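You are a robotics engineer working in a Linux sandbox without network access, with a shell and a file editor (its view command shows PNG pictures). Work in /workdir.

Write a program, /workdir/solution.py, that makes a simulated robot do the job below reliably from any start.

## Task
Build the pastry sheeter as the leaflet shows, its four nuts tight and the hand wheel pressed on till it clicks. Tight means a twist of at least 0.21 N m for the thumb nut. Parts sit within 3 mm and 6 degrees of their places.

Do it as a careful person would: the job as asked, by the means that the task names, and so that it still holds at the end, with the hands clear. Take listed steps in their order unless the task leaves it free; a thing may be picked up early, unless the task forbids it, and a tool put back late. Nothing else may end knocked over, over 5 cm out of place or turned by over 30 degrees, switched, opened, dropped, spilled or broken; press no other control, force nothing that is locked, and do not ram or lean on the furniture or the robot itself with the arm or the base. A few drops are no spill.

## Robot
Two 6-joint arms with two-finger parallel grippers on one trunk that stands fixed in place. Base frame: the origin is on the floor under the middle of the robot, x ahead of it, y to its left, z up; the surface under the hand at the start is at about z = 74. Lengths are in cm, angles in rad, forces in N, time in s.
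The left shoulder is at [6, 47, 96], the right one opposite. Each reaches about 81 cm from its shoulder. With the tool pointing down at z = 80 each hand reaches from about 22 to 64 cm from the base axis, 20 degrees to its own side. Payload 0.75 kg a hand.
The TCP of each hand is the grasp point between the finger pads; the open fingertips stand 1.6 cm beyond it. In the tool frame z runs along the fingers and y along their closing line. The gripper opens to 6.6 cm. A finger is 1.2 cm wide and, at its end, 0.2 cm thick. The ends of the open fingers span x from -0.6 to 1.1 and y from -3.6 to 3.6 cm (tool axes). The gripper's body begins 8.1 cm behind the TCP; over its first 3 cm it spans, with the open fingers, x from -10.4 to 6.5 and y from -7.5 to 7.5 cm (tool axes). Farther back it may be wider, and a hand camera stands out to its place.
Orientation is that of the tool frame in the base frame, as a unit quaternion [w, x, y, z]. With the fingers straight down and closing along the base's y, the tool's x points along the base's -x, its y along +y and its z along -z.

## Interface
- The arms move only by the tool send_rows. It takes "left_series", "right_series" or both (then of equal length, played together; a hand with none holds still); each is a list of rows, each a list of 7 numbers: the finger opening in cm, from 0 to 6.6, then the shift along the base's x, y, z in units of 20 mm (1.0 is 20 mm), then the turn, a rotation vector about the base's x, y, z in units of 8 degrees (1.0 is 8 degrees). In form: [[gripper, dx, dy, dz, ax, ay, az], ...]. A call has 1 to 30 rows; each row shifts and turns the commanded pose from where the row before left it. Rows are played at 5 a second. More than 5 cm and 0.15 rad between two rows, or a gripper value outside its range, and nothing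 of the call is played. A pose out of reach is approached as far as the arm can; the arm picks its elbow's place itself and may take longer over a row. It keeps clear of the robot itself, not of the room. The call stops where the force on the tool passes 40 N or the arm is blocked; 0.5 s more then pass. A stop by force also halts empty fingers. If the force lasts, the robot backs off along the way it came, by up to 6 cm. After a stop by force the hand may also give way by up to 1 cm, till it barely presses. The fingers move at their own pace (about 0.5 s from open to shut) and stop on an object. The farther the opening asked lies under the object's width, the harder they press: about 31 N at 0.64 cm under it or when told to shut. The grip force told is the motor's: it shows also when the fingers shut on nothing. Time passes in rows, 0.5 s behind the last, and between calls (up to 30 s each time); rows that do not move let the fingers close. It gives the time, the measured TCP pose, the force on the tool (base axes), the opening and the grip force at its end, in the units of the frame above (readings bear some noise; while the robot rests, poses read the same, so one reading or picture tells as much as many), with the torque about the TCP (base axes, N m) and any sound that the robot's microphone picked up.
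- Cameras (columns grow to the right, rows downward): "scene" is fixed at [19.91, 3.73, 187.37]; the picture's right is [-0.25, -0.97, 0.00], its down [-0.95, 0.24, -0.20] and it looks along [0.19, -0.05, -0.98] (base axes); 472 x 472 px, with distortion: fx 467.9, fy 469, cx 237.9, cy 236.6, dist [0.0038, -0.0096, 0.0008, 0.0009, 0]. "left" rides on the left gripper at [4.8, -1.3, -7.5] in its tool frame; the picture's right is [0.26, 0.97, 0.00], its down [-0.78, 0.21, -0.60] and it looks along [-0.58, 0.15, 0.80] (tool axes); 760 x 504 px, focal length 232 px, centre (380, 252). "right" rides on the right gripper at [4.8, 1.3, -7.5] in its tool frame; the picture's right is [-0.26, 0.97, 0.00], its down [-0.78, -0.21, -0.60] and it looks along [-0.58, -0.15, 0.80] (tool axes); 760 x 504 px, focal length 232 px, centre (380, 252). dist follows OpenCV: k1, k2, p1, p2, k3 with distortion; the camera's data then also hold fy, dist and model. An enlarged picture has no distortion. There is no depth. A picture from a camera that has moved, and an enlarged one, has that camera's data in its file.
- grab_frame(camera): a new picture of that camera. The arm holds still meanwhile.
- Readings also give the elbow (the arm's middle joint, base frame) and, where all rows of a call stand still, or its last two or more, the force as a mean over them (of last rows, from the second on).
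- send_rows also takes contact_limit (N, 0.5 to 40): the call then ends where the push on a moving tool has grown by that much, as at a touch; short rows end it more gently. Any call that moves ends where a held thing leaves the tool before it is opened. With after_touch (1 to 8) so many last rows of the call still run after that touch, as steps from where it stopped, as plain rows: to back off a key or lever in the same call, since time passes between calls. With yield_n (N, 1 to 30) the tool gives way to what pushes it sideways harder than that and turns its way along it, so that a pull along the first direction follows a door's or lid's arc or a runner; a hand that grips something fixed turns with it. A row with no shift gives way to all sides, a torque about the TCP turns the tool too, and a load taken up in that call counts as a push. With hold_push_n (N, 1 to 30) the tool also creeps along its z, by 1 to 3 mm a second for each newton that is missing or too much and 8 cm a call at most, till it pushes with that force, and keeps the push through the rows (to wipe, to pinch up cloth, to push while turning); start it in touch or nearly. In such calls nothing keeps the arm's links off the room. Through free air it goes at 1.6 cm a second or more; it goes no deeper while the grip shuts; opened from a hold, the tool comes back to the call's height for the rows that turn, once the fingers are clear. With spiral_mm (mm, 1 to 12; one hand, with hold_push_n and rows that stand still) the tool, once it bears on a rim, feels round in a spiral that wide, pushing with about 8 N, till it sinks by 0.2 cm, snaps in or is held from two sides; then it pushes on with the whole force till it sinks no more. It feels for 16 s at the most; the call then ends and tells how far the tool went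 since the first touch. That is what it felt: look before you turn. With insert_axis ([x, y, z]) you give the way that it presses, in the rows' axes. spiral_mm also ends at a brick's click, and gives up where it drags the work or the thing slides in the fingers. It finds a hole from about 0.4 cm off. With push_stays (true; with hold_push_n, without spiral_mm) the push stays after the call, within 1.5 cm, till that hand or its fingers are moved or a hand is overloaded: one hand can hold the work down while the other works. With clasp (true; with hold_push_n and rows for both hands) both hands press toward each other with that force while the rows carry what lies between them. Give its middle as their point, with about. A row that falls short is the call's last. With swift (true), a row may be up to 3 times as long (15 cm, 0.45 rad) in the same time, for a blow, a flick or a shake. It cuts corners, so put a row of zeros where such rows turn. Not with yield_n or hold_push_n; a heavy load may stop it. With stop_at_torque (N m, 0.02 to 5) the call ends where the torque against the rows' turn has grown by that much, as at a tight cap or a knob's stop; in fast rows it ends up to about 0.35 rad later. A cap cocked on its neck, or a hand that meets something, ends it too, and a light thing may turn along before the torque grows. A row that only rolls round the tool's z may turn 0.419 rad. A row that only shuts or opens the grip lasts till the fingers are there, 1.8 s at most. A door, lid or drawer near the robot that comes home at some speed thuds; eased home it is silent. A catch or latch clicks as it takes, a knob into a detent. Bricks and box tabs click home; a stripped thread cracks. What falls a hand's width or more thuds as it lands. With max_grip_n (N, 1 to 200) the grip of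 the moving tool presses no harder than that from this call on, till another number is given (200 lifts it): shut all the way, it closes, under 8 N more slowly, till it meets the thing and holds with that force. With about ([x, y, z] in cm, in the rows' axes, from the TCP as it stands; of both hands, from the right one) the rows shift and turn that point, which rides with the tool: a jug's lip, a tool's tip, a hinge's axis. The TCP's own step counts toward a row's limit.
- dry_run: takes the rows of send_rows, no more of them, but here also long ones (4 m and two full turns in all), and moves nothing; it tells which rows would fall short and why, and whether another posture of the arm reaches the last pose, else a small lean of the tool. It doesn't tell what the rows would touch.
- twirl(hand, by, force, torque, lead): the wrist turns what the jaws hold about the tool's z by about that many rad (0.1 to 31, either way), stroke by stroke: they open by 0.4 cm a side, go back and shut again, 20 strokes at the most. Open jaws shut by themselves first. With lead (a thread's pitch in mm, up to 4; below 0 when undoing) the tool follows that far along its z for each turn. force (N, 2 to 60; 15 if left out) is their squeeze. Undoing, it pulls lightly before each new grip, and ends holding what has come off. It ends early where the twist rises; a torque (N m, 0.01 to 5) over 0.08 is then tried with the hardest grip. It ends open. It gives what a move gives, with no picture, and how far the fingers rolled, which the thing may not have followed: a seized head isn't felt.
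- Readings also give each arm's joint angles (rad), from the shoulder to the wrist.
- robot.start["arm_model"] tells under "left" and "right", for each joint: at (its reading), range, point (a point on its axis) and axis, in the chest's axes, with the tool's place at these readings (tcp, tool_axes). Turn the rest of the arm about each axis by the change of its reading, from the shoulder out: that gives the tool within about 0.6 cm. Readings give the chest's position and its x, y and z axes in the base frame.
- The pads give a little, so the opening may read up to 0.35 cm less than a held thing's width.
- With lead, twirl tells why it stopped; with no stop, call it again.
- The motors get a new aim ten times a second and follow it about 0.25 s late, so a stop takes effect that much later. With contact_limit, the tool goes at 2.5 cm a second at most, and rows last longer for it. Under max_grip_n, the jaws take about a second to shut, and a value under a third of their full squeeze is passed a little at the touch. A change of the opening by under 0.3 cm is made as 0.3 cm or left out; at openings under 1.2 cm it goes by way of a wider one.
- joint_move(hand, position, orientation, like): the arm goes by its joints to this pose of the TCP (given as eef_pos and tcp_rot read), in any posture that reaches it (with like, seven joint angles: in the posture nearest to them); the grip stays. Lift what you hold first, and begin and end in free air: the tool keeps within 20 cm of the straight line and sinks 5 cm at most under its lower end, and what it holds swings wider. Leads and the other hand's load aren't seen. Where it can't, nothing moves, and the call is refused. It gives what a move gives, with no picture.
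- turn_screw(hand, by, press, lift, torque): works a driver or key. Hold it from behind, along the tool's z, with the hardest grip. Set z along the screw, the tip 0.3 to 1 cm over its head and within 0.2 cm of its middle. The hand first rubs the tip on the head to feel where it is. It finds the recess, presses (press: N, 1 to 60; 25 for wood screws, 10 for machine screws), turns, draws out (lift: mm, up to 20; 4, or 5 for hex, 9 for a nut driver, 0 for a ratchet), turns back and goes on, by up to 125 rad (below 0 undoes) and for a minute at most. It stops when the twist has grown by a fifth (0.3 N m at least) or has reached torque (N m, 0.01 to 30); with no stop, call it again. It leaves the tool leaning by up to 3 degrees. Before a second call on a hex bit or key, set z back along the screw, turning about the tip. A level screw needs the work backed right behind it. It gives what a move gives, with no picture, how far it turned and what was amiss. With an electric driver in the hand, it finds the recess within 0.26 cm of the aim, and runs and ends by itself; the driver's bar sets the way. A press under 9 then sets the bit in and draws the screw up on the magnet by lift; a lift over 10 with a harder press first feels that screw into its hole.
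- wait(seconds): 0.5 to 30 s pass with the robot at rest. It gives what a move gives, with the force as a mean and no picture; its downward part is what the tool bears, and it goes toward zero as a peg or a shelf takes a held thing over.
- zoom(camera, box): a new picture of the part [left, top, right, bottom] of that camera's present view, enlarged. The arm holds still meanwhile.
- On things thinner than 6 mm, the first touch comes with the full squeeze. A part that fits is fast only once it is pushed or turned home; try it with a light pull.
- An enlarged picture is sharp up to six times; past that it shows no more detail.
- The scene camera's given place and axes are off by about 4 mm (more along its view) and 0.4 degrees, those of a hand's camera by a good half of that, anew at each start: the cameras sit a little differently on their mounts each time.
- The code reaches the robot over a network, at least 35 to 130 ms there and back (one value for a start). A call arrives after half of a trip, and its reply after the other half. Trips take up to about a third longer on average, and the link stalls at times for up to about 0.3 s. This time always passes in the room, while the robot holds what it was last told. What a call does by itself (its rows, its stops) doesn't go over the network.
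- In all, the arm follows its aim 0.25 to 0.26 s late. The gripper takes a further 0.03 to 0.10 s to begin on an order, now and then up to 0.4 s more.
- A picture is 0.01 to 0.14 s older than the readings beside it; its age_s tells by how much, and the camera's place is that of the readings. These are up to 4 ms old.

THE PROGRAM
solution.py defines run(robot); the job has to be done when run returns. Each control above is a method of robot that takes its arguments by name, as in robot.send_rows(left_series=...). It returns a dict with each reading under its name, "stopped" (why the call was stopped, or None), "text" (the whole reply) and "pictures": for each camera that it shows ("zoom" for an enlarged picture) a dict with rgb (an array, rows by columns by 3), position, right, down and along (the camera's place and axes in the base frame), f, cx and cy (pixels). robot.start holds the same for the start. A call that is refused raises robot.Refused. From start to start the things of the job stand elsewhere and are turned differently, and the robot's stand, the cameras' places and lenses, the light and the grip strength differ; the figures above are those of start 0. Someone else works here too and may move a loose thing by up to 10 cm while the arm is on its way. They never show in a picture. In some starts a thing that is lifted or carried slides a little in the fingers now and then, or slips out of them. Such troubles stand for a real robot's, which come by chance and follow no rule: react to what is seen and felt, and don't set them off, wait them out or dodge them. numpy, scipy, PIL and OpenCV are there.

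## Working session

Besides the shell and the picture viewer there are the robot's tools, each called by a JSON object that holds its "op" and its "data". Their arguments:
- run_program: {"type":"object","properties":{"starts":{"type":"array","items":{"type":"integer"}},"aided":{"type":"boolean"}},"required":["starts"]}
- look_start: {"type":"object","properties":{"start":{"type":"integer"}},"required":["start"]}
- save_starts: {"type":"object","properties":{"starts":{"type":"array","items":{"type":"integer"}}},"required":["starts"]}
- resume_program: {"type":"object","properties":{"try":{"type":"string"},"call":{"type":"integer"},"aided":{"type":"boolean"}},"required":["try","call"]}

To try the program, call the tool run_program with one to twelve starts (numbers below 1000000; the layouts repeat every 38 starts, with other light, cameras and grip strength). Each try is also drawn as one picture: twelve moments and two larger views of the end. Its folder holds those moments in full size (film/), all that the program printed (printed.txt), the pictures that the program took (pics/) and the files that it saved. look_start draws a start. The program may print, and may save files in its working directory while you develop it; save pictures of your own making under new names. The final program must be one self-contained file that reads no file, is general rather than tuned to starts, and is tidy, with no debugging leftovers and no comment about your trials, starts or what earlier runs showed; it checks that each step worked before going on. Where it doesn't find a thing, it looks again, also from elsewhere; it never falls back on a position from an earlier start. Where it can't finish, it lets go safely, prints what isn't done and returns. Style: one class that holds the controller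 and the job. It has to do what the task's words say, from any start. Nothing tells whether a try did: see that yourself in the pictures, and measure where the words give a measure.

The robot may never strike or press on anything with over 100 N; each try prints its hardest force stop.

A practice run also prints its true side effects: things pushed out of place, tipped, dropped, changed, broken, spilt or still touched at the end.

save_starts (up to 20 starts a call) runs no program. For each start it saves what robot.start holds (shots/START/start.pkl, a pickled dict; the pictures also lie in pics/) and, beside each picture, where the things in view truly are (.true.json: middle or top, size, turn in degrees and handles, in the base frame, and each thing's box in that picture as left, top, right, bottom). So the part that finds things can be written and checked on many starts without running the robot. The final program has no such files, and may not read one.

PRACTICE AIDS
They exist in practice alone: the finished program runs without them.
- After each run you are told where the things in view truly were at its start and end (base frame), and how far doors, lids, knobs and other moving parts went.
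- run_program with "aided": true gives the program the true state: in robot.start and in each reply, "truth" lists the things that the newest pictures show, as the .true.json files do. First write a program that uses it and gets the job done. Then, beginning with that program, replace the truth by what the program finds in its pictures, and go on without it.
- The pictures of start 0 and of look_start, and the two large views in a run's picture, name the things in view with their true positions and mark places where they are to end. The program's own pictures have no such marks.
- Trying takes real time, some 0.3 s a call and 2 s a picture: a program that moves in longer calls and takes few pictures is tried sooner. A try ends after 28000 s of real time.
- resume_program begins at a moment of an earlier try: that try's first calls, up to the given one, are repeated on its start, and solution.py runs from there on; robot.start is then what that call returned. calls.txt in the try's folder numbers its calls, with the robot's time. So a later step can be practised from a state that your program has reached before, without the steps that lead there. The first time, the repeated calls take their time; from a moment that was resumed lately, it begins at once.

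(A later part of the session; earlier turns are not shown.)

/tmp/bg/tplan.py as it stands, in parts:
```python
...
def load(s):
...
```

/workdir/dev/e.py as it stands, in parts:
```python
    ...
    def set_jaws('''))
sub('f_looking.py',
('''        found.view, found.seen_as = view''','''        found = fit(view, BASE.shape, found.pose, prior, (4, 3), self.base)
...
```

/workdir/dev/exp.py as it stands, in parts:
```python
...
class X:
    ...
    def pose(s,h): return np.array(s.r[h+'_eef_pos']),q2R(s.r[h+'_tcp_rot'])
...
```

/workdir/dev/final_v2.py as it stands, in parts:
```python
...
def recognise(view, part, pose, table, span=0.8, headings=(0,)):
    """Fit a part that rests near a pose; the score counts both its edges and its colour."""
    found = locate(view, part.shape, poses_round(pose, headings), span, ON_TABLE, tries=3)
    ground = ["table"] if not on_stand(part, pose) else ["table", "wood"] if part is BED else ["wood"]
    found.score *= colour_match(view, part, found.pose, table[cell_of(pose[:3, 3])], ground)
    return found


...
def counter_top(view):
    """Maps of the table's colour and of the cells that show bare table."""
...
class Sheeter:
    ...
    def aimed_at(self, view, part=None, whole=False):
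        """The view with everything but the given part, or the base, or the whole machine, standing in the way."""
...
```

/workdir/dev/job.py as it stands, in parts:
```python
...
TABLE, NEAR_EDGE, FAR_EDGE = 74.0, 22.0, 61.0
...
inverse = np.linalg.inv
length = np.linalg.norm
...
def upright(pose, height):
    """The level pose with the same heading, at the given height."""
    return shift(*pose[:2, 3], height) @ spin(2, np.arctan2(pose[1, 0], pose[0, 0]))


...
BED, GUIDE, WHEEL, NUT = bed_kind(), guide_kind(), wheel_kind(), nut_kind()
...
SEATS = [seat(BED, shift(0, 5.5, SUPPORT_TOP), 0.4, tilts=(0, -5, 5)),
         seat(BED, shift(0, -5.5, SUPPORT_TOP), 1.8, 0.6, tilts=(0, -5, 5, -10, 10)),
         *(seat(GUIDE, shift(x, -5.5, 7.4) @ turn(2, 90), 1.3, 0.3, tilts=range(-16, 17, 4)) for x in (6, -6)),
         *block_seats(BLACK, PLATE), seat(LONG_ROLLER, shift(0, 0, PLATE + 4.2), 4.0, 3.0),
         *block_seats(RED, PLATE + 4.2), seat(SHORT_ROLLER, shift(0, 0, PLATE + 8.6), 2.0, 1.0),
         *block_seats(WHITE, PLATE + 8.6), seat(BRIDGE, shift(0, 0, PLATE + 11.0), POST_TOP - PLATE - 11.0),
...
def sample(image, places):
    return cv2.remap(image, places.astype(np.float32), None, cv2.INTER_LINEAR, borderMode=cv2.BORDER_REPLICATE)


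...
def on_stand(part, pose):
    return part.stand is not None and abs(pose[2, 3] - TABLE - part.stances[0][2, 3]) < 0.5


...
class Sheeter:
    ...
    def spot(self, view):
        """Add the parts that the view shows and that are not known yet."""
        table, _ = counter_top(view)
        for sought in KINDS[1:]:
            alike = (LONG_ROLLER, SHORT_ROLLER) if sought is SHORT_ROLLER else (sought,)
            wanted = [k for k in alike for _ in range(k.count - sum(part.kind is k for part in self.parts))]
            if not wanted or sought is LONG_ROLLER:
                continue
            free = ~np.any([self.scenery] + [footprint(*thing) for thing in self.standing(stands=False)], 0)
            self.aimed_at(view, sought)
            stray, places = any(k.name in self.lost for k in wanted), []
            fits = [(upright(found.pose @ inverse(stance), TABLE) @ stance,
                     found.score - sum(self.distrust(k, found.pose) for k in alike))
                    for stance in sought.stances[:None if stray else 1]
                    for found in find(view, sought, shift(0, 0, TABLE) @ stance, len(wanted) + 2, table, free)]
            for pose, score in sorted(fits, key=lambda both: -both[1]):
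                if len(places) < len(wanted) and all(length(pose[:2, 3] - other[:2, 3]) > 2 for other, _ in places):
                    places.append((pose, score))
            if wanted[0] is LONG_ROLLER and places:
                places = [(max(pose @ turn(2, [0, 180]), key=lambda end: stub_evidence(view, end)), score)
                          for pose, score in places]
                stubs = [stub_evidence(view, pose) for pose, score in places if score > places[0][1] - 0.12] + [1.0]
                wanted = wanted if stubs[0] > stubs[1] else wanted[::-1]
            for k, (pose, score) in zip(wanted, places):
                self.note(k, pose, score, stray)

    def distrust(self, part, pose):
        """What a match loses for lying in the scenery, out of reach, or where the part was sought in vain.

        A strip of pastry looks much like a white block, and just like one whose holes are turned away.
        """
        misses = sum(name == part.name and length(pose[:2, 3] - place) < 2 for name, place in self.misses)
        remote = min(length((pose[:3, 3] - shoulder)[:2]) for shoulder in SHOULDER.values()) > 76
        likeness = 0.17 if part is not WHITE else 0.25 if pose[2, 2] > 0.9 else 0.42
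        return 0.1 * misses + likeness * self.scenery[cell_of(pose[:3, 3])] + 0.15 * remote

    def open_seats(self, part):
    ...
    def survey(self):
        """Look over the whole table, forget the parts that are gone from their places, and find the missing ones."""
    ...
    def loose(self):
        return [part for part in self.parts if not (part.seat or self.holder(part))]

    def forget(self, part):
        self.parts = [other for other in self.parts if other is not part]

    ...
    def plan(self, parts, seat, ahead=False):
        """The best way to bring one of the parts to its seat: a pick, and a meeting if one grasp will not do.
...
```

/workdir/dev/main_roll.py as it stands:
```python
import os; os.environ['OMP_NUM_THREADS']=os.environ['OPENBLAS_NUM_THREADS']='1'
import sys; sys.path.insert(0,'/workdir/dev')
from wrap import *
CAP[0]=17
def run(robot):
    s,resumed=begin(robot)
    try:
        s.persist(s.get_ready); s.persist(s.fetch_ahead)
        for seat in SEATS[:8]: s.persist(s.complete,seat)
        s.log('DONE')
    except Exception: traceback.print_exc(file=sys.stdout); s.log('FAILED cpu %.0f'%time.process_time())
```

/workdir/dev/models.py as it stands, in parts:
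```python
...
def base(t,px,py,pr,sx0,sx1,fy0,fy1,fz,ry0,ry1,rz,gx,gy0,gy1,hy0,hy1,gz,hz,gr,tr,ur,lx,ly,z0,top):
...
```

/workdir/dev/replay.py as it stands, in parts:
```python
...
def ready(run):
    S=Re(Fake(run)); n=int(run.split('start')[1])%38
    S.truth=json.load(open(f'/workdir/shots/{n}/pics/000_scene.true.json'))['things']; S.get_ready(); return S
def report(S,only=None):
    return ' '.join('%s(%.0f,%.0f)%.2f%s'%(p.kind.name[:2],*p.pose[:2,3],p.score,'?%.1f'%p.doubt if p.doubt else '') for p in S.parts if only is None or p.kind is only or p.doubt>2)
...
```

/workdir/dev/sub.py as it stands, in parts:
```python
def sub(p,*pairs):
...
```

```bash
cd /workdir && for d in runs/*; do k=${d##*start}; k=${k%%[!0-9]*}; [ $((k%38)) = 34 ] && echo $d $(grep -h -E "plan dough bed|Trouble|DONE|FAILED" $d/log.txt 2>/dev/null | head -9 | cut -c1-80 | tr '\n' '|'); done; cat dev/mock.py | head -60; grep -E "^34" -A3 dev/mock_all.txt | cut -c1-400 | head; python - <<'E'
import cv2,numpy as np,glob,json
D='/workdir/runs/066_start704402/pics/'
ks=sorted(int(f.split('/')[-1].split('_')[0]) for f in glob.glob(D+'*_zoom.json'))
ks=[k for k in ks if json.load(open(D+'%03d_zoom.json'%k))['position'][2]<150]
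print(ks, sorted(glob.glob(D+'*_scene.png'))[-12:])
ims=[]
for k in ks[10:40]:
    im=cv2.resize(cv2.imread(D+'%03d_zoom.png'%k),(270,179)); cv2.putText(im,str(k),(5,20),0,0.7,(0,0,255),2); ims.append(im)
while len(ims)%5: ims.append(0*ims[0])
cv2.imwrite('/tmp/m.png',np.vstack([np.hstack(ims[i:i+5]) for i in range(0,len(ims),5)]))
E
```

```text
runs/049_start34 86 m2 plan dough bed 3s cost 19.0 left -6.0/+20 via [ 30. -10. 86.] +0.0/-30|98 m2 plan dough bed 1s cost 7.5 left -5.9/+20 via [ 30. -10. 86.] +0.0/-30|114 m3 plan dough bed 0s cost 0.9 right -0.1/-30 |127 m3 plan dough bed 2s cost 26.3 left +6.0/-30 via [ 30. -10. 86.] +0.0/+20|144 m4 plan dough bed 2s cost 6.4 left +6.1/-30 via [ 30. -10. 86.] -1.5/+20|160 m4 plan dough bed 0s cost 0.3 right -1.4/+20 |712 m24 DONE cpu 107|
runs/066_start704402
from tplan import *
import job
job.joint_play=lambda *a:(np.zeros(6),np.zeros(6))
def nm(k): return k.name[:2]+k.name.split()[-1][:2]
def desc(g):
    z=g.pose[:3,2]; return '%+.1f/%+.0f%s'%(carry(g.pose,PAD[None])[0,0],np.degrees(np.arcsin(np.clip(z[0] if abs(z[1])<.05 else np.hypot(*z[:2]),-1,1))),('*' if abs(g.pose[0,1])>.7 else '')+('' if g.final else '~'))
class Mock(Sheeter):
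    def joints(s,h): return h.aim.copy()
    def width(s,h): return h.grasp.width if h.part else h.opening
    def send(s,h,aims,**k):
        A=np.array(aims); d=joints_for(h.side,tool_at(h.side,A))[1]; s.dmax=max(s.dmax,d.max()); s.calls+=(len(A)+29)//30; s.rows+=len(A)
        if (A<JOINT_LIMITS[0]-.25).any() or (A>JOINT_LIMITS[1]+.12).any(): s.out.append('LIM%s'%np.flatnonzero(((A<JOINT_LIMITS[0]-.25)|(A>JOINT_LIMITS[1]+.12)).any(0)))
        h.aim=A[-1]
    def seek(s,h,way,force=6): h.aim=s.posture(h,lifted(s.tool(h),-1.7,way)); s.reading={'text':'heard: snap'}
    def grips(s,*a): return True
    def sight(s,h,part,span): part.unsure=False
    def feel(s,h):
        g=h.grasp
        if g.square is not None and SQUARE: h.grasp=Record(**{**vars(g),'pose':g.square})
        h.grasp.cost=0.0; h.part.pose=s.tool(h)@inverse(h.grasp.pose)
    def sight_base(s,*a): return Record(pose=s.base,score=1,seen=200)
    def check_seated(s,*a): pass
    def survey(s):
        for h in s.hands: s.park(h)
    def search(s,k): pass
    def lose(s,part,why): raise RuntimeError(why+" (%.0f,%.0f)"%tuple(part.pose[:2,3]))
    def take_command(s,*a): pass
    def pick(s,h,part,pose,g):
        s.out.append('%s%s%s'%('>A' if s.holder(part) else '',h.side[0],desc(g))); super().pick(h,part,pose,g)
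    def set_down(s,h,spot,*a,**k): s.out.append('>T(%.0f,%.0f%s)'%(*spot.pose[:2,3],'' if spot.pose[2,2]>.9 else ' r%.0f'%np.degrees(np.arccos(spot.pose[2,2])))); super().set_down(h,spot,*a,**k)
    def nudge(s,part):
        a=part.pose[:2,3]; super().nudge(part); s.out.append('NUDGE(%.0f,%.0f)+(%.0f,%.0f)'%(*a,*(part.pose[:2,3]-a))); part.doubt=0.0; s.cost=max(s.cost,40)
    def time_spent(s): return 0
    def thrust(s,h,f): s.reading={'text':'heard: snap'}
    def line_up(s,h,seat,*a):
        t,f=super().line_up(h,seat,*a); z=(t@inverse(h.grasp.pose))[:3,2]@(s.base@seat.pose)[:3,2]
        if z<.999 and (seat.kind is BED or seat.kind is GUIDE): s.out.append('tilt%.0f'%np.degrees(np.arccos(z)))
        return t,f
    def plan(s,*a,**k):
        p=super().plan(*a,**k)
        if p: s.cost=max(s.cost,p.cost); VERB and s.out.append('[%.0f]'%p.cost)
        return p
    def tighten(s,nut):
        foot=shift(*nut.pose[:2,3],TABLE+THREAD_FOOT); world=join(*(moved(sh,T) for sh,T in s.standing() if T is not nut.pose))
        st=max((best_stroke(h,foot,world) for h in s.hands),key=lambda x:x.worth)
        if not st.worth: raise RuntimeError('no stroke')
        lean=np.degrees(np.arccos(-st.grasp[2,2]))
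        if lean>15 or st.arc<1: s.out.append('STROKE%.0f/%.1f'%(lean,st.arc)); s.cost=max(s.cost,15)
        nut.fast=True
SQUARE=True; import os; VERB=os.environ.get('VERB')
def make(n):
    S=load(n%100); rng=np.random.default_rng(n); S.__class__=Mock
    for h in S.hands:
        h.offsets=np.radians(rng.normal(size=6)*(.4,.4,.4,2.3,2.3,2.3))*(n>=100); h.aim=S.posture(h,S.parking(h))
    for p in S.parts: p.fast=False; p.relays=0; p.stray=False
    small=[p for p in S.parts if p.kind.stand is None and p.kind is not BRIDGE]
    kinds=[k for k in (NUT,WHEEL,GUIDE,BLACK,RED,WHITE) for _ in range(k.count-sum(p.kind is k for p in S.parts))]
    if n>=100:
        for i in rng.choice(len(small),4,replace=False): S.forget(small[i]); kinds.append(small[i].kind)
    for k in kinds:
34 ok 40s 141M (48,-13)-92: 0dobe c19 l+6.0/-20 >Ar+0.0/-30 | 1dobe c26 l-6.0/+30 >Ar-1.5/+20
35 ok 31s 141M (47,12)-90: 17hawh c18 l+2.7/+20*~ >T(31,1) r+0.0/+20
36 ok 26s 141M (45,-3)-88: 0dobe c19 l+0.0/-30 tilt5 | 8rebl c22 r-1.6/+33~ >T(25,4) l+0.0/-15
37 ok 23s 141M (41,6)-96: 
[20, 25, 30, 35, 37, 43, 48, 50, 55, 60, 77, 79, 81, 94, 99, 109, 112, 123, 127, 128, 136, 142, 144, 199, 202, 204, 206, 210, 225, 227, 230, 232, 234, 237, 239, 243, 248, 250, 255, 259, 261, 264, 268, 276, 280, 282, 289, 293, 295, 298, 302, 306, 308, 313, 317, 322, 326, 328, 332, 337, 341, 344, 348, 350, 352] ['/workdir/runs/066_start704402/pics/000_scene.png', '/workdir/runs/066_start704402/pics/008_scene.png', '/workdir/runs/066_start704402/pics/065_scene.png', '/workdir/runs/066_start704402/pics/158_scene.png', '/workdir/runs/066_start704402/pics/168_scene.png', '/workdir/runs/066_start704402/pics/178_scene.png', '/workdir/runs/066_start704402/pics/188_scene.png', '/workdir/runs/066_start704402/pics/214_scene.png', '/workdir/runs/066_start704402/pics/357_scene.png']
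```

View /tmp/m.png

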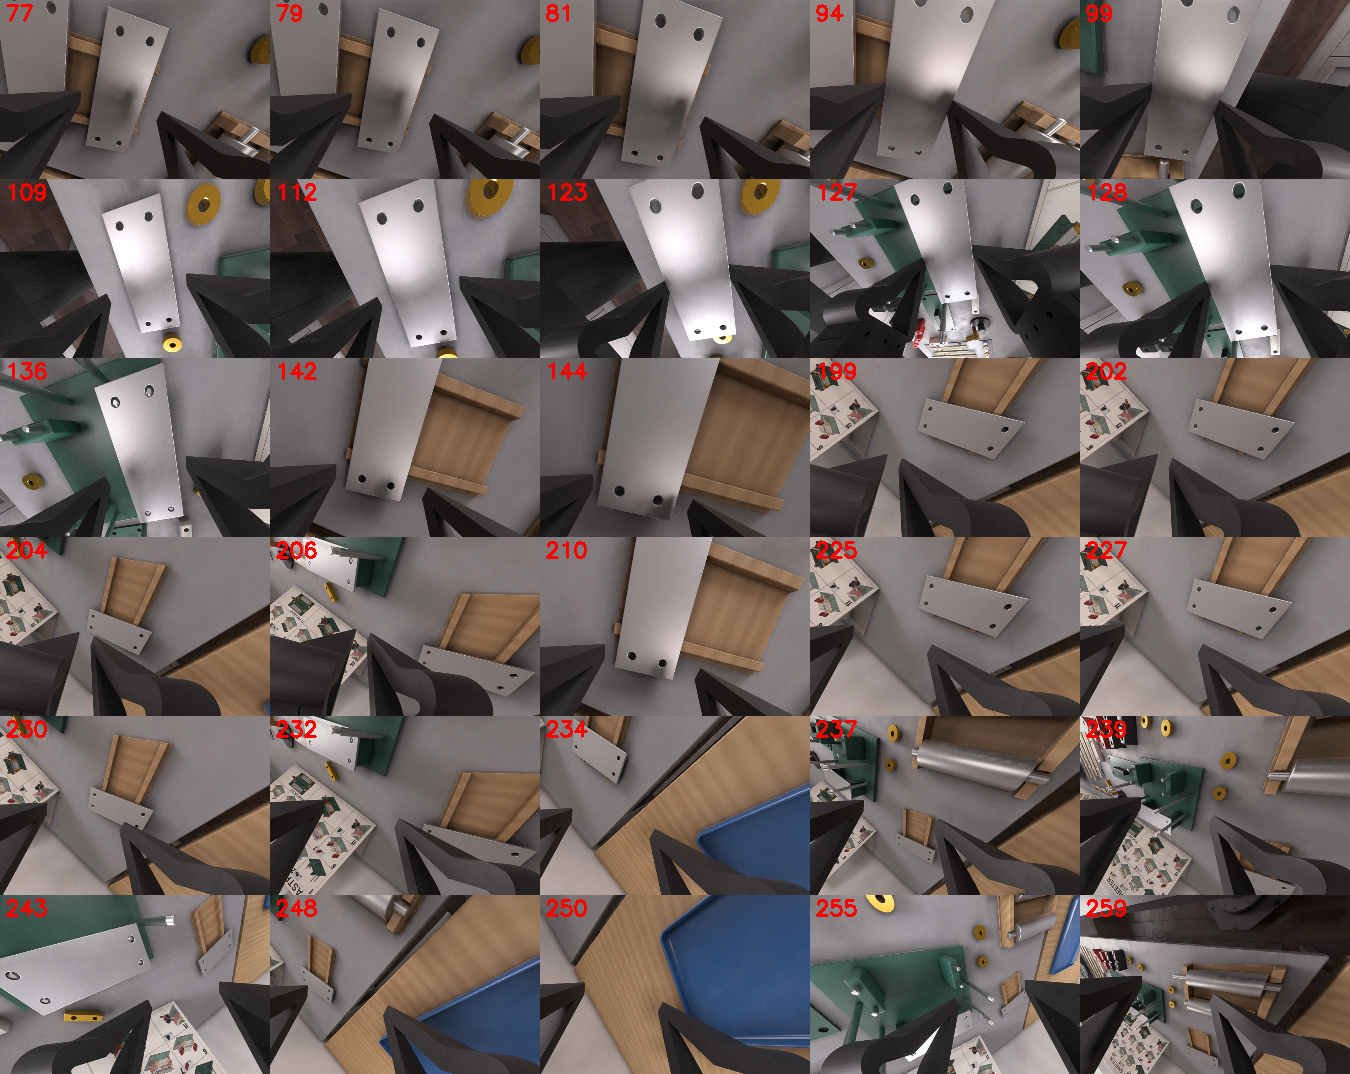

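```bash
cd /workdir && sed -n 135,259p src/d_planning.py; grep -n -A22 "def standing" src/e_motion.py
```

```text
    best, lowest = None, HOPELESS
    for k in np.argsort(rough):
        if rough[k] >= lowest or patience <= 0:
            break
        outcome = exact(*options[k])
        if outcome.cost < lowest:
            best, lowest = outcome, outcome.cost
        patience -= outcome.cost < HOPELESS
    return best


def ways(hand, holds, places, part=None):
    """The ways in which a hand can work at all the sites with one grasp, from the best on."""
    extra = np.array([grasp.cost for grasp in holds]) + (part.doubt if part else 0.0)
    poses = np.reshape([grasp.pose for grasp in holds], (-1, 4, 4))

    def exact(grasp, cost):
        for place in places:
            cost += approach(hand, grasp, place).cost if cost < HOPELESS else 0
        return Record(cost=cost, part=part, hand=hand, grasp=grasp, meeting=None,
                      pose=approach(hand, grasp, places[0]).pose if places else None)

    rough = extra.copy()
    for place in places:
        hopeful = np.flatnonzero(rough < HOPELESS)
        for some in np.array_split(hopeful, 1 + len(hopeful) * len(place.poses) // 50_000):
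            rough[some] += site_strain(hand, poses[some], place).min(1)
    return ranked(list(zip(holds, extra)), rough, exact)


def meeting_in_air(part, giver, give, taker, take, world):
    """A pose in which one hand can hold a part out for the other."""
    aloft = shift(0, 0, 200)
    holding = moved(gripper(spread_for(give, 1.2)), aloft @ give.pose)
    turns, gaps = part.alike, np.inf
    for coming, going in ((0, 0), (2.5, 0), (5, 0), (0, 2.5), (0, 5)):
        tools = lifted(aloft @ turns @ take.pose @ shift(0, 0, -coming), going, give.pose[:3, 2])
        gaps = np.minimum(gaps, clearance(gripper(spread_for(take, 1.2)), tools, holding, 2.0))
        turns, gaps = turns[gaps >= 1.0], gaps[gaps >= 1.0]
        if not len(turns):
            return None
    takes = turns @ take.pose
    tilts = np.array([pointing_down(give.pose[:3, 2] + tool[:3, 2]) for tool in takes])
    spots = np.array([shift(x, y, z) @ turn(2, yaw) for x, y, z, yaw in
                      product((30, 38), (-10, 0, 10), (86, 96), range(0, 360, 20))])
    poses = spots[:, None] @ tilts
    costs = (strain(giver, poses @ give.pose, part.mass) + strain(taker, poses @ takes, part.mass) + 3 * (2.0 - gaps)
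             + (poses[..., 2, 3] - 86) / 10)

    def exact(k, j):
        gap = min(clearance(shape, np.array([poses[k, j] @ local]), world)[0] for shape, local in (
            (part.shape, np.eye(4)), (gripper(WIDEST), give.pose), (gripper(WIDEST), takes[j])))
        return Record(cost=costs[k, j] + np.interp(gap, (1, 3), (100, 0)), pose=poses[k, j], taker=taker, take=take,
                      turn=turns[j])

    return cheapest(list(enumerate(costs.argmin(1))), costs.min(1), exact)


def meeting_on_table(part, giver, give, taker, take, world, poses):
    """A free spot at which one hand can set a part down for the other, or for itself."""
    alike = part.alike[part.alike[:, 2, 2] > 0.99][::2 if len(part.alike) > 4 else 1]
    for tools in (give.pose[None], alike @ take.pose):
        slopes = poses[:, 2] @ tools
        poses = poses[((np.abs(slopes[..., 1]) < 0.5) & (slopes[..., 2] < -0.45)).any(0)]
    poses = poses[length(poses[:, :3, 3] - SHOULDER[taker.side], axis=1) < 72]
    poses = poses[strain(giver, poses @ give.pose) < 12]
    risks = 6 * (poses[:, 2, 2] < 0.5) + np.maximum(poses[:, 0, 3] - 54, 0) / 2
    costs = risks + strain(giver, poses @ give.pose) + strain(taker, poses[:, None] @ alike @ take.pose).min(1)

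    def exact(k):
        way = approach(giver, give, site(part, poses[k, None], world, LEAVING, fall=0.9 * (part is BED)))
        onward = approach(taker, take, site(part, poses[k] @ alike, world, TAKING)).cost if way.pose is not None else 0
        return Record(cost=risks[k] + way.cost + onward, pose=poses[k], fall=way.fall, taker=None)

    some = np.argsort(costs)[:150]
    return cheapest(some[:, None], costs[some], exact, 6)


def best_push(hand, body, way, distance, world):
    """The best pose from which a hand's shut fingertips can push a body along the table."""
    middle, (bottom, top) = body.bounds[0, :3], np.percentile(body.dots[:, 2], (0, 100))
    level = max(bottom - 0.2, TABLE + min(0.4, (top - TABLE) / 4))
    backs = np.arange(0, 12, 0.2)
    edge = backs[depth_outside(middle - np.outer(backs, way), body.planes) < 0.1].max()
    headings = turn(2, np.arange(0, 360, 30))
    leans = headings[:, None, None] @ turn(1, [10, 20, 30, 38, 46])[:, None] @ headings @ FINGERS_DOWN
    tools = shift(*middle[:2], 0) @ leans.reshape(-1, 4, 4) @ shift(-0.25, 0, -1.6)
    tools[:, 2, 3] += [level - fingertip_level(tool, 0.0) for tool in tools]
    leads = np.repeat([1.2, 2.2, 3.4], len(tools))
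    tools = np.concatenate([lifted(tools, -edge - lead, way) for lead in np.unique(leads)])
    costs = np.maximum(strain(hand, lifted(tools, 3.0)), strain(hand, lifted(tools, distance + 1, way)))
    costs += strain(hand, tools) / 2 + leads + 40 * (hand.floor[cell_of(carry(tools, PAD[None])[:, 0])] - TABLE)
    costs += (top - bottom) * np.maximum(0.6 - tools[:, :3, 2] @ way, 0)

    def exact(tool, lead, cost):
        gaps = clearance(gripper(0.0), lifted(tool, np.arange(0, lead + 0.5, 0.25), way), body, 1.0, floor=0)
        touch = 0.25 * np.argmax(gaps < 0.1)
        path = np.r_[lifted(tool, [1.5, 3.0]), lifted(tool, np.linspace(0, touch + distance, 6), way)]
        gap = min(gaps[0], clearance(gripper(0.0), path, world, 1.0, floor=0).min()) if gaps[0] > 0.2 else 0
        cost += 2 * crowding(gap) + (top - bottom) * max(lead - touch - 0.8, 0)
        return Record(cost=cost, hand=hand, tool=tool, way=way, touch=touch, distance=distance)

    some = np.argsort(costs)[:400]
    return cheapest(list(zip(tools[some], leads[some], costs[some])), costs[some], exact, 5)


def best_stroke(hand, nut, world):
    """The arc over which a hand can best turn a nut clockwise, leaning towards its shoulder if it has to.

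    The more it leans, the more samples of the twist it takes to tell when the nut is tight.
    """
    best, angles = Record(worth=0.0), np.arange(0, -4 * np.pi, -0.1)
    for lean in (0, -10, 10, -20, 20, -30, 30):
        grasp = turn(1, lean) @ FINGERS_DOWN @ shift(0, 0, -1.1)
        grasp = lifted(grasp, 0.35 - fingertip_level(grasp, 2.7))
        tools = nut @ spin(2, angles) @ grasp
        costs = strain(hand, tools)
        good = (costs < 3.5) & (clearance(gripper(NUT_OPENING), tools, world, 1.0) > 0.15)
        for run in np.split(np.arange(len(angles)), np.flatnonzero(~good)):
            run = run[good[run]]
            worth = len(run) / (3 + costs[run].mean() + abs(lean) / 8) if len(run) > 4 else 0.0
            if worth > best.worth:
                best = Record(worth=worth, hand=hand, grasp=spin(2, angles[run[0]]) @ grasp, arc=0.1 * (len(run) - 1),
                              samples=1 + abs(lean) // 6)
    return best
143:    def standing(self, stands=True, without=()):
144-        """Shapes and poses of all that is known to stand on the table."""
145-        things = [(part.kind.shape, part.pose) for part in self.parts
146-                  if not self.holder(part) and all(part is not other for other in without)]
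147-        return things + self.stands * stands + ([] if self.base is None else [(BASE.shape, self.base)])
148-
149-    def world(self, hand=None, without=()):
150-        """All that stands in the way; for a given hand, the other hand does too."""
151-        others = [(self.hand_shape(other), self.tool(other)) for other in self.hands if hand and other is not hand]
152-        return join(sketch(), *(moved(*thing) for thing in self.standing(without=without) + others))
153-
154-    def holder(self, part):
155-        return next((hand for hand in self.hands if hand.part is part), None)
156-
157-    def held_pose(self, hand):
158-        return self.tool(hand) @ inverse(hand.grasp.pose)
159-
160-    def hand_shape(self, hand):
161-        shape = gripper(round(max(hand.opening, self.width(hand)), 1))
162-        return join(shape, moved(hand.part.kind.shape, inverse(hand.grasp.pose))) if hand.part else shape
163-
164-    def travel(self, hand, goal, margin=2.0):
165-        """Go to a tool pose by the lowest way that keeps clear of everything: up, across, and down.
```

```bash
cd /workdir && export OMP_NUM_THREADS=1 OPENBLAS_NUM_THREADS=1; for d in runs/06[56]_*; do echo $d $(stat -c %y $d/film.png $d/printed.txt | cut -c12-19); done; cat > dev/t_rack.py <<'E'
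from replay import *
S=ready('066_start704402'); print(report(S,BED))
beds=sorted((p for p in S.parts if p.kind is BED),key=lambda p:p.pose[0,3])
beds[0].pose,beds[0].seat=S.base@SEATS[0].pose,SEATS[0]
p=S.plan([beds[1]],SEATS[1]); print('before',beds[1].pose[:3,3],p and p.cost)
S.lost[BED.name]=beds[1].pose[:2,3]; S.forget(beds[1])
S.robot.scenes=[158,168,178]
for _ in range(2):
    S.survey(); b=[p for p in S.loose() if p.kind is BED][0]
    p=S.plan([b],SEATS[1]); print('after',b.pose[:3,3],'score %.2f'%b.score,'on stand',on_stand(BED,b.pose),'plan',p and p.cost); S.forget(b)
E
cd dev && time python t_rack.py
```

```text
runs/065_start441119 00:00:00 13:33:29
runs/065_start573602 00:00:00 13:42:43
runs/065_start631962 00:00:00 13:43:55
runs/065_start751385 00:00:00 13:25:57
runs/066_start237387 00:00:00 14:57:22
runs/066_start281744 00:00:00 14:42:06
runs/066_start556828 00:00:00 14:43:55
runs/066_start638117 00:00:00 14:40:58
runs/066_start704402 00:00:00 13:57:21
runs/066_start707652 00:00:00 15:03:06
do(55,16)0.82 do(64,18)0.79
before [64.  18.1 75.2] 26.338562072438894
after [64.  18.2 74. ] score 0.79 on stand False plan None
after [64.  18.2 74. ] score 0.79 on stand False plan None
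real	0m34.832s
user	0m34.971s
sys	0m0.336s
```

```bash
cd /workdir/dev && export OMP_NUM_THREADS=1 OPENBLAS_NUM_THREADS=1 && python - <<'E'
from sub import sub
sub('f_looking.py',
('''"""What a match loses for lying in the scenery, out of reach, or where the part was sought in vain.
''','''"""What a match loses for lying in the scenery, out of reach, inside its stand, or where it was sought in vain.
'''),
('''        likeness = 0.17 if''','''        sunk = any(shape is part.stand and length((pose - rest)[:2, 3]) < 2.5 and pose[2, 3] < rest[2, 3] - 0.7
                   for shape, rest in self.stands)
        likeness = 0.17 if'''),
("+ 0.15 * remote\n","+ 0.15 * remote + 0.15 * sunk\n"))
E
cd .. && ./mk.sh && diff dev/final_v2.py dev/job.py; awk 'length>120' dev/job.py; cd dev; (python t_rack.py &  python replay.py 066_start556828; wait); cd ..; sed -e 's/SEATS\[:8\]/SEATS[:2]/' -e 's/CAP\[0\]=17/CAP[0]=7/' dev/main_roll.py > solution.py
```

```text
1493c1493
<         """What a match loses for lying in the scenery, out of reach, or where the part was sought in vain.
---
>         """What a match loses for lying in the scenery, out of reach, inside its stand, or where it was sought in vain.
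1498a1499,1500
>         sunk = any(shape is part.stand and length((pose - rest)[:2, 3]) < 2.5 and pose[2, 3] < rest[2, 3] - 0.7
>                    for shape, rest in self.stands)
1500c1502
<         return 0.1 * misses + likeness * self.scenery[cell_of(pose[:3, 3])] + 0.15 * remote
---
>         return 0.1 * misses + likeness * self.scenery[cell_of(pose[:3, 3])] + 0.15 * remote + 0.15 * sunk
066_start556828 br(41,-22)0.71 do(45,34)0.79 do(54,33)0.74 lo(27,34)0.45?1.0 sh(34,34)0.45?1.0 ha(52,-35)0.73 re(27,-23)0.83 re(29,-28)0.77 bl(26,-12)0.78 bl(29,-18)0.70 wh(29,-33)0.75 wh(30,-37)0.74 do(49,-15)0.85 do(53,-13)0.83 th(57,8)0.84 th(28,-2)0.82 th(28,12)0.82 th(53,18)0.81
do(55,16)0.82 do(64,18)0.79
before [64.  18.1 75.2] 26.338562072438894
after [64.  18.2 74. ] score 0.64 on stand False plan None
after [64.  18.2 74. ] score 0.64 on stand False plan None
```

```bash
cd /workdir && cp dev/final_v2.py solution.py; cd dev && export OMP_NUM_THREADS=1 OPENBLAS_NUM_THREADS=1 && cat > t_rack2.py <<'E'
from replay import *
_f=job.find; _l=job.likely_places; _r=job.recognise
def f(view,part,rest,*a):
    o=_f(view,part,rest,*a)
    if part is BED: print(' find z%.1f'%rest[2,3],[(x.pose[:3,3].round(1).tolist(),round(x.score,2)) for x in o])
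    return o
def l(view,part,rest,*a):
    o=_l(view,part,rest,*a)
    if part is BED: print(' likely z%.1f'%rest[2,3],len(o),[x[:2,3].round().tolist() for x in o[:14]])
    return o
job.find=f; job.likely_places=l
S=ready('066_start704402'); print(report(S,BED))
beds=sorted((p for p in S.parts if p.kind is BED),key=lambda p:p.pose[0,3])
beds[0].pose,beds[0].seat=S.base@SEATS[0].pose,SEATS[0]
S.lost[BED.name]=beds[1].pose[:2,3]; S.forget(beds[1])
S.robot.scenes=[158,168,178]
S.survey(); b=[p for p in S.loose() if p.kind is BED][0]; print(b.pose[:3,3],b.score)
r=recognise(S.aimed_at(S.view,b),BED,beds[1].pose,counter_top(S.view)[0]); print('on stand',r.score)
E
python t_rack2.py
```

```text
 likely z75.2 306 [[55.0, 15.0], [64.0, 18.0], [55.0, 18.0], [31.0, 19.0], [28.0, 20.0], [28.0, 23.0], [42.0, -59.0], [39.0, 21.0], [28.0, 17.0], [22.0, 39.0], [39.0, -59.0], [51.0, -32.0], [39.0, 23.0], [28.0, 25.0]]
 find z75.2 [([55.3, 15.7, 74.3], np.float64(0.82)), ([64.0, 18.1, 74.2], np.float64(0.79)), ([39.6, -59.0, 74.7], np.float64(0.56)), ([27.5, 23.4, 75.5], np.float64(0.48))]
do(55,16)0.82 do(64,18)0.79
 likely z75.2 219 [[64.0, 18.0], [28.0, 20.0], [28.0, 23.0], [28.0, 17.0], [63.0, 20.0], [51.0, -32.0], [40.0, 23.0], [47.0, 28.0], [63.0, 23.0], [50.0, 28.0], [57.0, 28.0], [67.0, 29.0], [44.0, 28.0], [33.0, 19.0]]
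 find z75.2 [([63.9, 18.2, 74.2], np.float64(0.79)), ([51.0, -31.1, 75.3], np.float64(0.28)), ([46.9, 28.0, 75.0], np.float64(0.25))]
 likely z74.0 212 [[64.0, 18.0], [52.0, -32.0], [64.0, 21.0], [35.0, -53.0], [40.0, -53.0], [42.0, -53.0], [38.0, -53.0], [32.0, -27.0], [36.0, -6.0], [64.0, -29.0], [51.0, -37.0], [64.0, -32.0], [32.0, -53.0], [42.0, -50.0]]
 find z74.0 [([64.0, 18.2, 73.9], np.float64(0.79)), ([50.8, -36.7, 74.3], np.float64(0.29))]
[64.  18.2 74. ] 0.6375779484779905
on stand 0.7845172228384039
```

```bash
cd /workdir/dev && export OMP_NUM_THREADS=1 OPENBLAS_NUM_THREADS=1 && python - <<'E'
from sub import sub
sub('f_looking.py',
('''            fits = [(upright(found.pose @ inverse(stance), TABLE) @ stance,
                     found.score - sum(self.distrust(k, found.pose) for k in alike))
''','''            fits = [(upright(found.pose @ inverse(stance), TABLE) @ stance, found.score)
'''),
('''            for pose, score in sorted(fits, key''','''            fits = [(pose, score - sum(self.distrust(k, pose) for k in alike)) for pose, score in fits]
            for pose, score in sorted(fits, key'''))
E
cd .. && ./mk.sh && diff dev/final_v2.py dev/job.py; awk 'length>120' dev/job.py; cd dev; (python t_rack.py &  python replay.py 066_start556828; wait); cd ..; md5sum solution.py
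```

```text
1477,1478c1477
<             fits = [(upright(found.pose @ inverse(stance), TABLE) @ stance,
<                      found.score - sum(self.distrust(k, found.pose) for k in alike))
---
>             fits = [(upright(found.pose @ inverse(stance), TABLE) @ stance, found.score)
1480a1480
>             fits = [(pose, score - sum(self.distrust(k, pose) for k in alike)) for pose, score in fits]
1493c1493
<         """What a match loses for lying in the scenery, out of reach, or where the part was sought in vain.
---
>         """What a match loses for lying in the scenery, out of reach, inside its stand, or where it was sought in vain.
1498a1499,1500
>         sunk = any(shape is part.stand and length((pose - rest)[:2, 3]) < 2.5 and pose[2, 3] < rest[2, 3] - 0.7
>                    for shape, rest in self.stands)
1500c1502
<         return 0.1 * misses + likeness * self.scenery[cell_of(pose[:3, 3])] + 0.15 * remote
---
>         return 0.1 * misses + likeness * self.scenery[cell_of(pose[:3, 3])] + 0.15 * remote + 0.15 * sunk
066_start556828 br(41,-22)0.71 do(45,34)0.79 do(54,33)0.74 lo(27,34)0.45?1.0 sh(34,34)0.45?1.0 ha(52,-35)0.73 re(27,-23)0.83 re(29,-28)0.77 bl(26,-12)0.78 bl(29,-18)0.70 wh(29,-33)0.75 wh(30,-37)0.74 do(49,-15)0.85 do(53,-13)0.83 th(57,8)0.84 th(28,-2)0.82 th(28,12)0.82 th(53,18)0.81
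do(55,16)0.82 do(64,18)0.79
before [64.  18.1 75.2] 26.338562072438894
after [63.9 18.2 75.2] score 0.79 on stand True plan 26.221934416294417
after [63.9 18.2 75.2] score 0.79 on stand True plan 26.221889425229868
a5f792dc488f9eb5da0fd6a89f513558  solution.py
```

```bash
cd /workdir && cp dev/job.py dev/final_v3.py && sed -e 's/SEATS\[:8\]/SEATS[:2]/' -e 's/CAP\[0\]=17/CAP[0]=7/' dev/main_roll.py > solution.py; cat solution.py
```

```text
import os; os.environ['OMP_NUM_THREADS']=os.environ['OPENBLAS_NUM_THREADS']='1'
import sys; sys.path.insert(0,'/workdir/dev')
from wrap import *
CAP[0]=7
def run(robot):
    s,resumed=begin(robot)
    try:
        s.persist(s.get_ready); s.persist(s.fetch_ahead)
        for seat in SEATS[:2]: s.persist(s.complete,seat)
        s.log('DONE')
    except Exception: traceback.print_exc(file=sys.stdout); s.log('FAILED cpu %.0f'%time.process_time())
```

{"op": "run_program", "data": {"starts": [704402]}}

```text
start 704402: the program ran to its end; ended at 234 s after 153 calls; force stops 0; side effects: none; picture: runs/067_start704402/film.png
truly, at the start (base frame, cm): sheeter base middle [48.3, -12.8, 81.1], turned -92.0 degrees; black bearing block middle [32.0, -24.9, 76.1], turned -102.0 degrees; black bearing block middle [33.1, -31.9, 76.1], turned -94.0 degrees; red bearing block middle [33.5, -37.5, 76.2], turned -90.0 degrees; red bearing block middle [32.5, -44.6, 76.2], turned -40.0 degrees; white bearing block middle [56.7, -30.8, 75.2], turned -6.0 degrees; white bearing block middle [38.6, -51.3, 75.2], turned -89.0 degrees; long-axle roller middle [30.4, 17.5, 77.0], turned -173.0 degrees; short-axle roller middle [37.8, 19.9, 77.0], turned -173.0 degrees; steel dough bed middle [55.1, 15.7, 75.4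], turned -74.0 degrees; yellow dough guide middle [53.3, -52.7, 74.9], turned 111.0 degrees; steel dough bed middle [63.8, 18.2, 75.4], turned -74.0 degrees; yellow dough guide middle [61.9, -19.6, 74.9], turned 137.0 degrees; bridge plate middle [44.2, -36.0, 75.5], turned -94.0 degrees; thumb nut middle [43.8, 3.4, 74.7], turned -74.0 degrees; thumb nut middle [33.0, -11.9, 74.7], turned -100.0 degrees
truly, at the end (base frame, cm): sheeter base middle [48.3, -12.8, 81.1], turned -92.0 degrees; black bearing block middle [32.0, -24.9, 76.1], turned -102.0 degrees; black bearing block middle [33.1, -31.9, 76.1], turned -94.0 degrees; red bearing block middle [33.5, -37.5, 76.2], turned -90.0 degrees; white bearing block middle [56.7, -30.8, 75.2], turned -6.0 degrees; white bearing block middle [38.6, -51.3, 75.2], turned -89.0 degrees; long-axle roller middle [30.4, 17.5, 77.0], turned -173.0 degrees; short-axle roller middle [37.8, 19.9, 77.0], turned -173.0 degrees; steel dough bed middle [53.8, -12.9, 81.2], turned -92.0 degrees; yellow dough guide middle [53.3, -52.7, 74.9], turned 111.0 degrees; steel dough bed middle [42.8, -12.5, 81.2], turned -92.0 degrees; yellow dough guide middle [61.9, -19.6, 74.9], turned 137.0 degrees; bridge plate middle [44.2, -36.0, 75.5], turned -94.0 degrees; thumb nut middle [43.8, 3.4, 74.7], turned -74.0 degrees; thumb nut middle [33.0, -11.9, 74.7], turned -100.0 degrees; thumb nut middle [31.4, -18.9, 74.7], turned 180.0 degrees
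```

```bash
cd /workdir && cp dev/final_v3.py solution.py; grep -E "plan|Trouble|survey|DONE|FAILED|check_seated|shut" runs/067_start704402/log.txt | cut -c1-130
```

```text
62 m1 survey brpl(44,-36) dobe(55,16) dobe(64,18) loro(30,19) shro(38,20) hawh(57,-44) rebl(33,-37) rebl(32,-45) blbl(33,-32) blbl
62 m1 plan dough bed 1s cost 14.7 left +0.0/-10 via [30. -2. 74.] table
64 m2 plan dough bed 1s cost 16.3 left +0.0/+10 via [31. -2. 74.] table
    73 shut 5.72
75 m2 plan dough bed 1s cost 11.4 left +0.0/+10 via [31. -2. 74.] table
83 m2 plan dough bed 0s cost 6.2 right +0.0/-10 
    94 shut 5.72
96 m2 plan dough bed 0s cost 1.4 right +0.0/-10 
    107 check_seated dough bed sc 0.86 n 206 mm[-0.1  0.2  0.4] deg[ 0.5 -0.1 -0. ]
107 m2 plan dough bed 2s cost 26.2 left +6.0/-20 via [30.  0. 86.] -1.5/+20
    120 shut 5.76
122 m3 plan dough bed 2s cost 7.3 left +6.0/-20 via [ 30. -10.  86.] +0.0/+30
    135 shut 5.72
138 m3 plan dough bed 0s cost 1.0 right -0.0/+30 
    153 check_seated dough bed sc 0.82 n 189 mm[-0.4  0.8  0.8] deg[ 0.5 -0.5  0. ]
153 m4 DONE
```

```bash
cd /workdir && md5sum solution.py dev/final_v3.py && python - <<'E'
import glob,os,re,collections,random
G=collections.defaultdict(list)
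for f in glob.glob('runs/*/log.txt'):
    m=re.findall(r'^\d+ m(\d+) ',open(f).read(),re.M)
    if m: e=os.path.getmtime(f)/60; G[f[5:8]].append((e-int(m[-1]),int(m[-1])))
for r,v in sorted(G.items()):
    if len(v)>5: t=min(a for a,_ in v); print(r,sorted((round(a-t),d) for a,d in v))
used={int(d.split('start')[-1]) for d in glob.glob('runs/*') if d.split('start')[-1].isdigit()}|{int(os.path.basename(d)) for d in glob.glob('shots/*') if os.path.basename(d).isdigit()}
ks=[k for k in random.sample(range(1000,1000000),14) if k not in used][:10]; print(ks,[k%38 for k in ks])
E
```

```text
5b5b23d8e0ccbb9c6c94f1e1cc45bd86  solution.py
5b5b23d8e0ccbb9c6c94f1e1cc45bd86  dev/final_v3.py
[58337, 363066, 682261, 689181, 869825, 829744, 184516, 96172, 332085, 67584] [7, 14, 9, 13, 5, 14, 26, 32, 3, 20]
```

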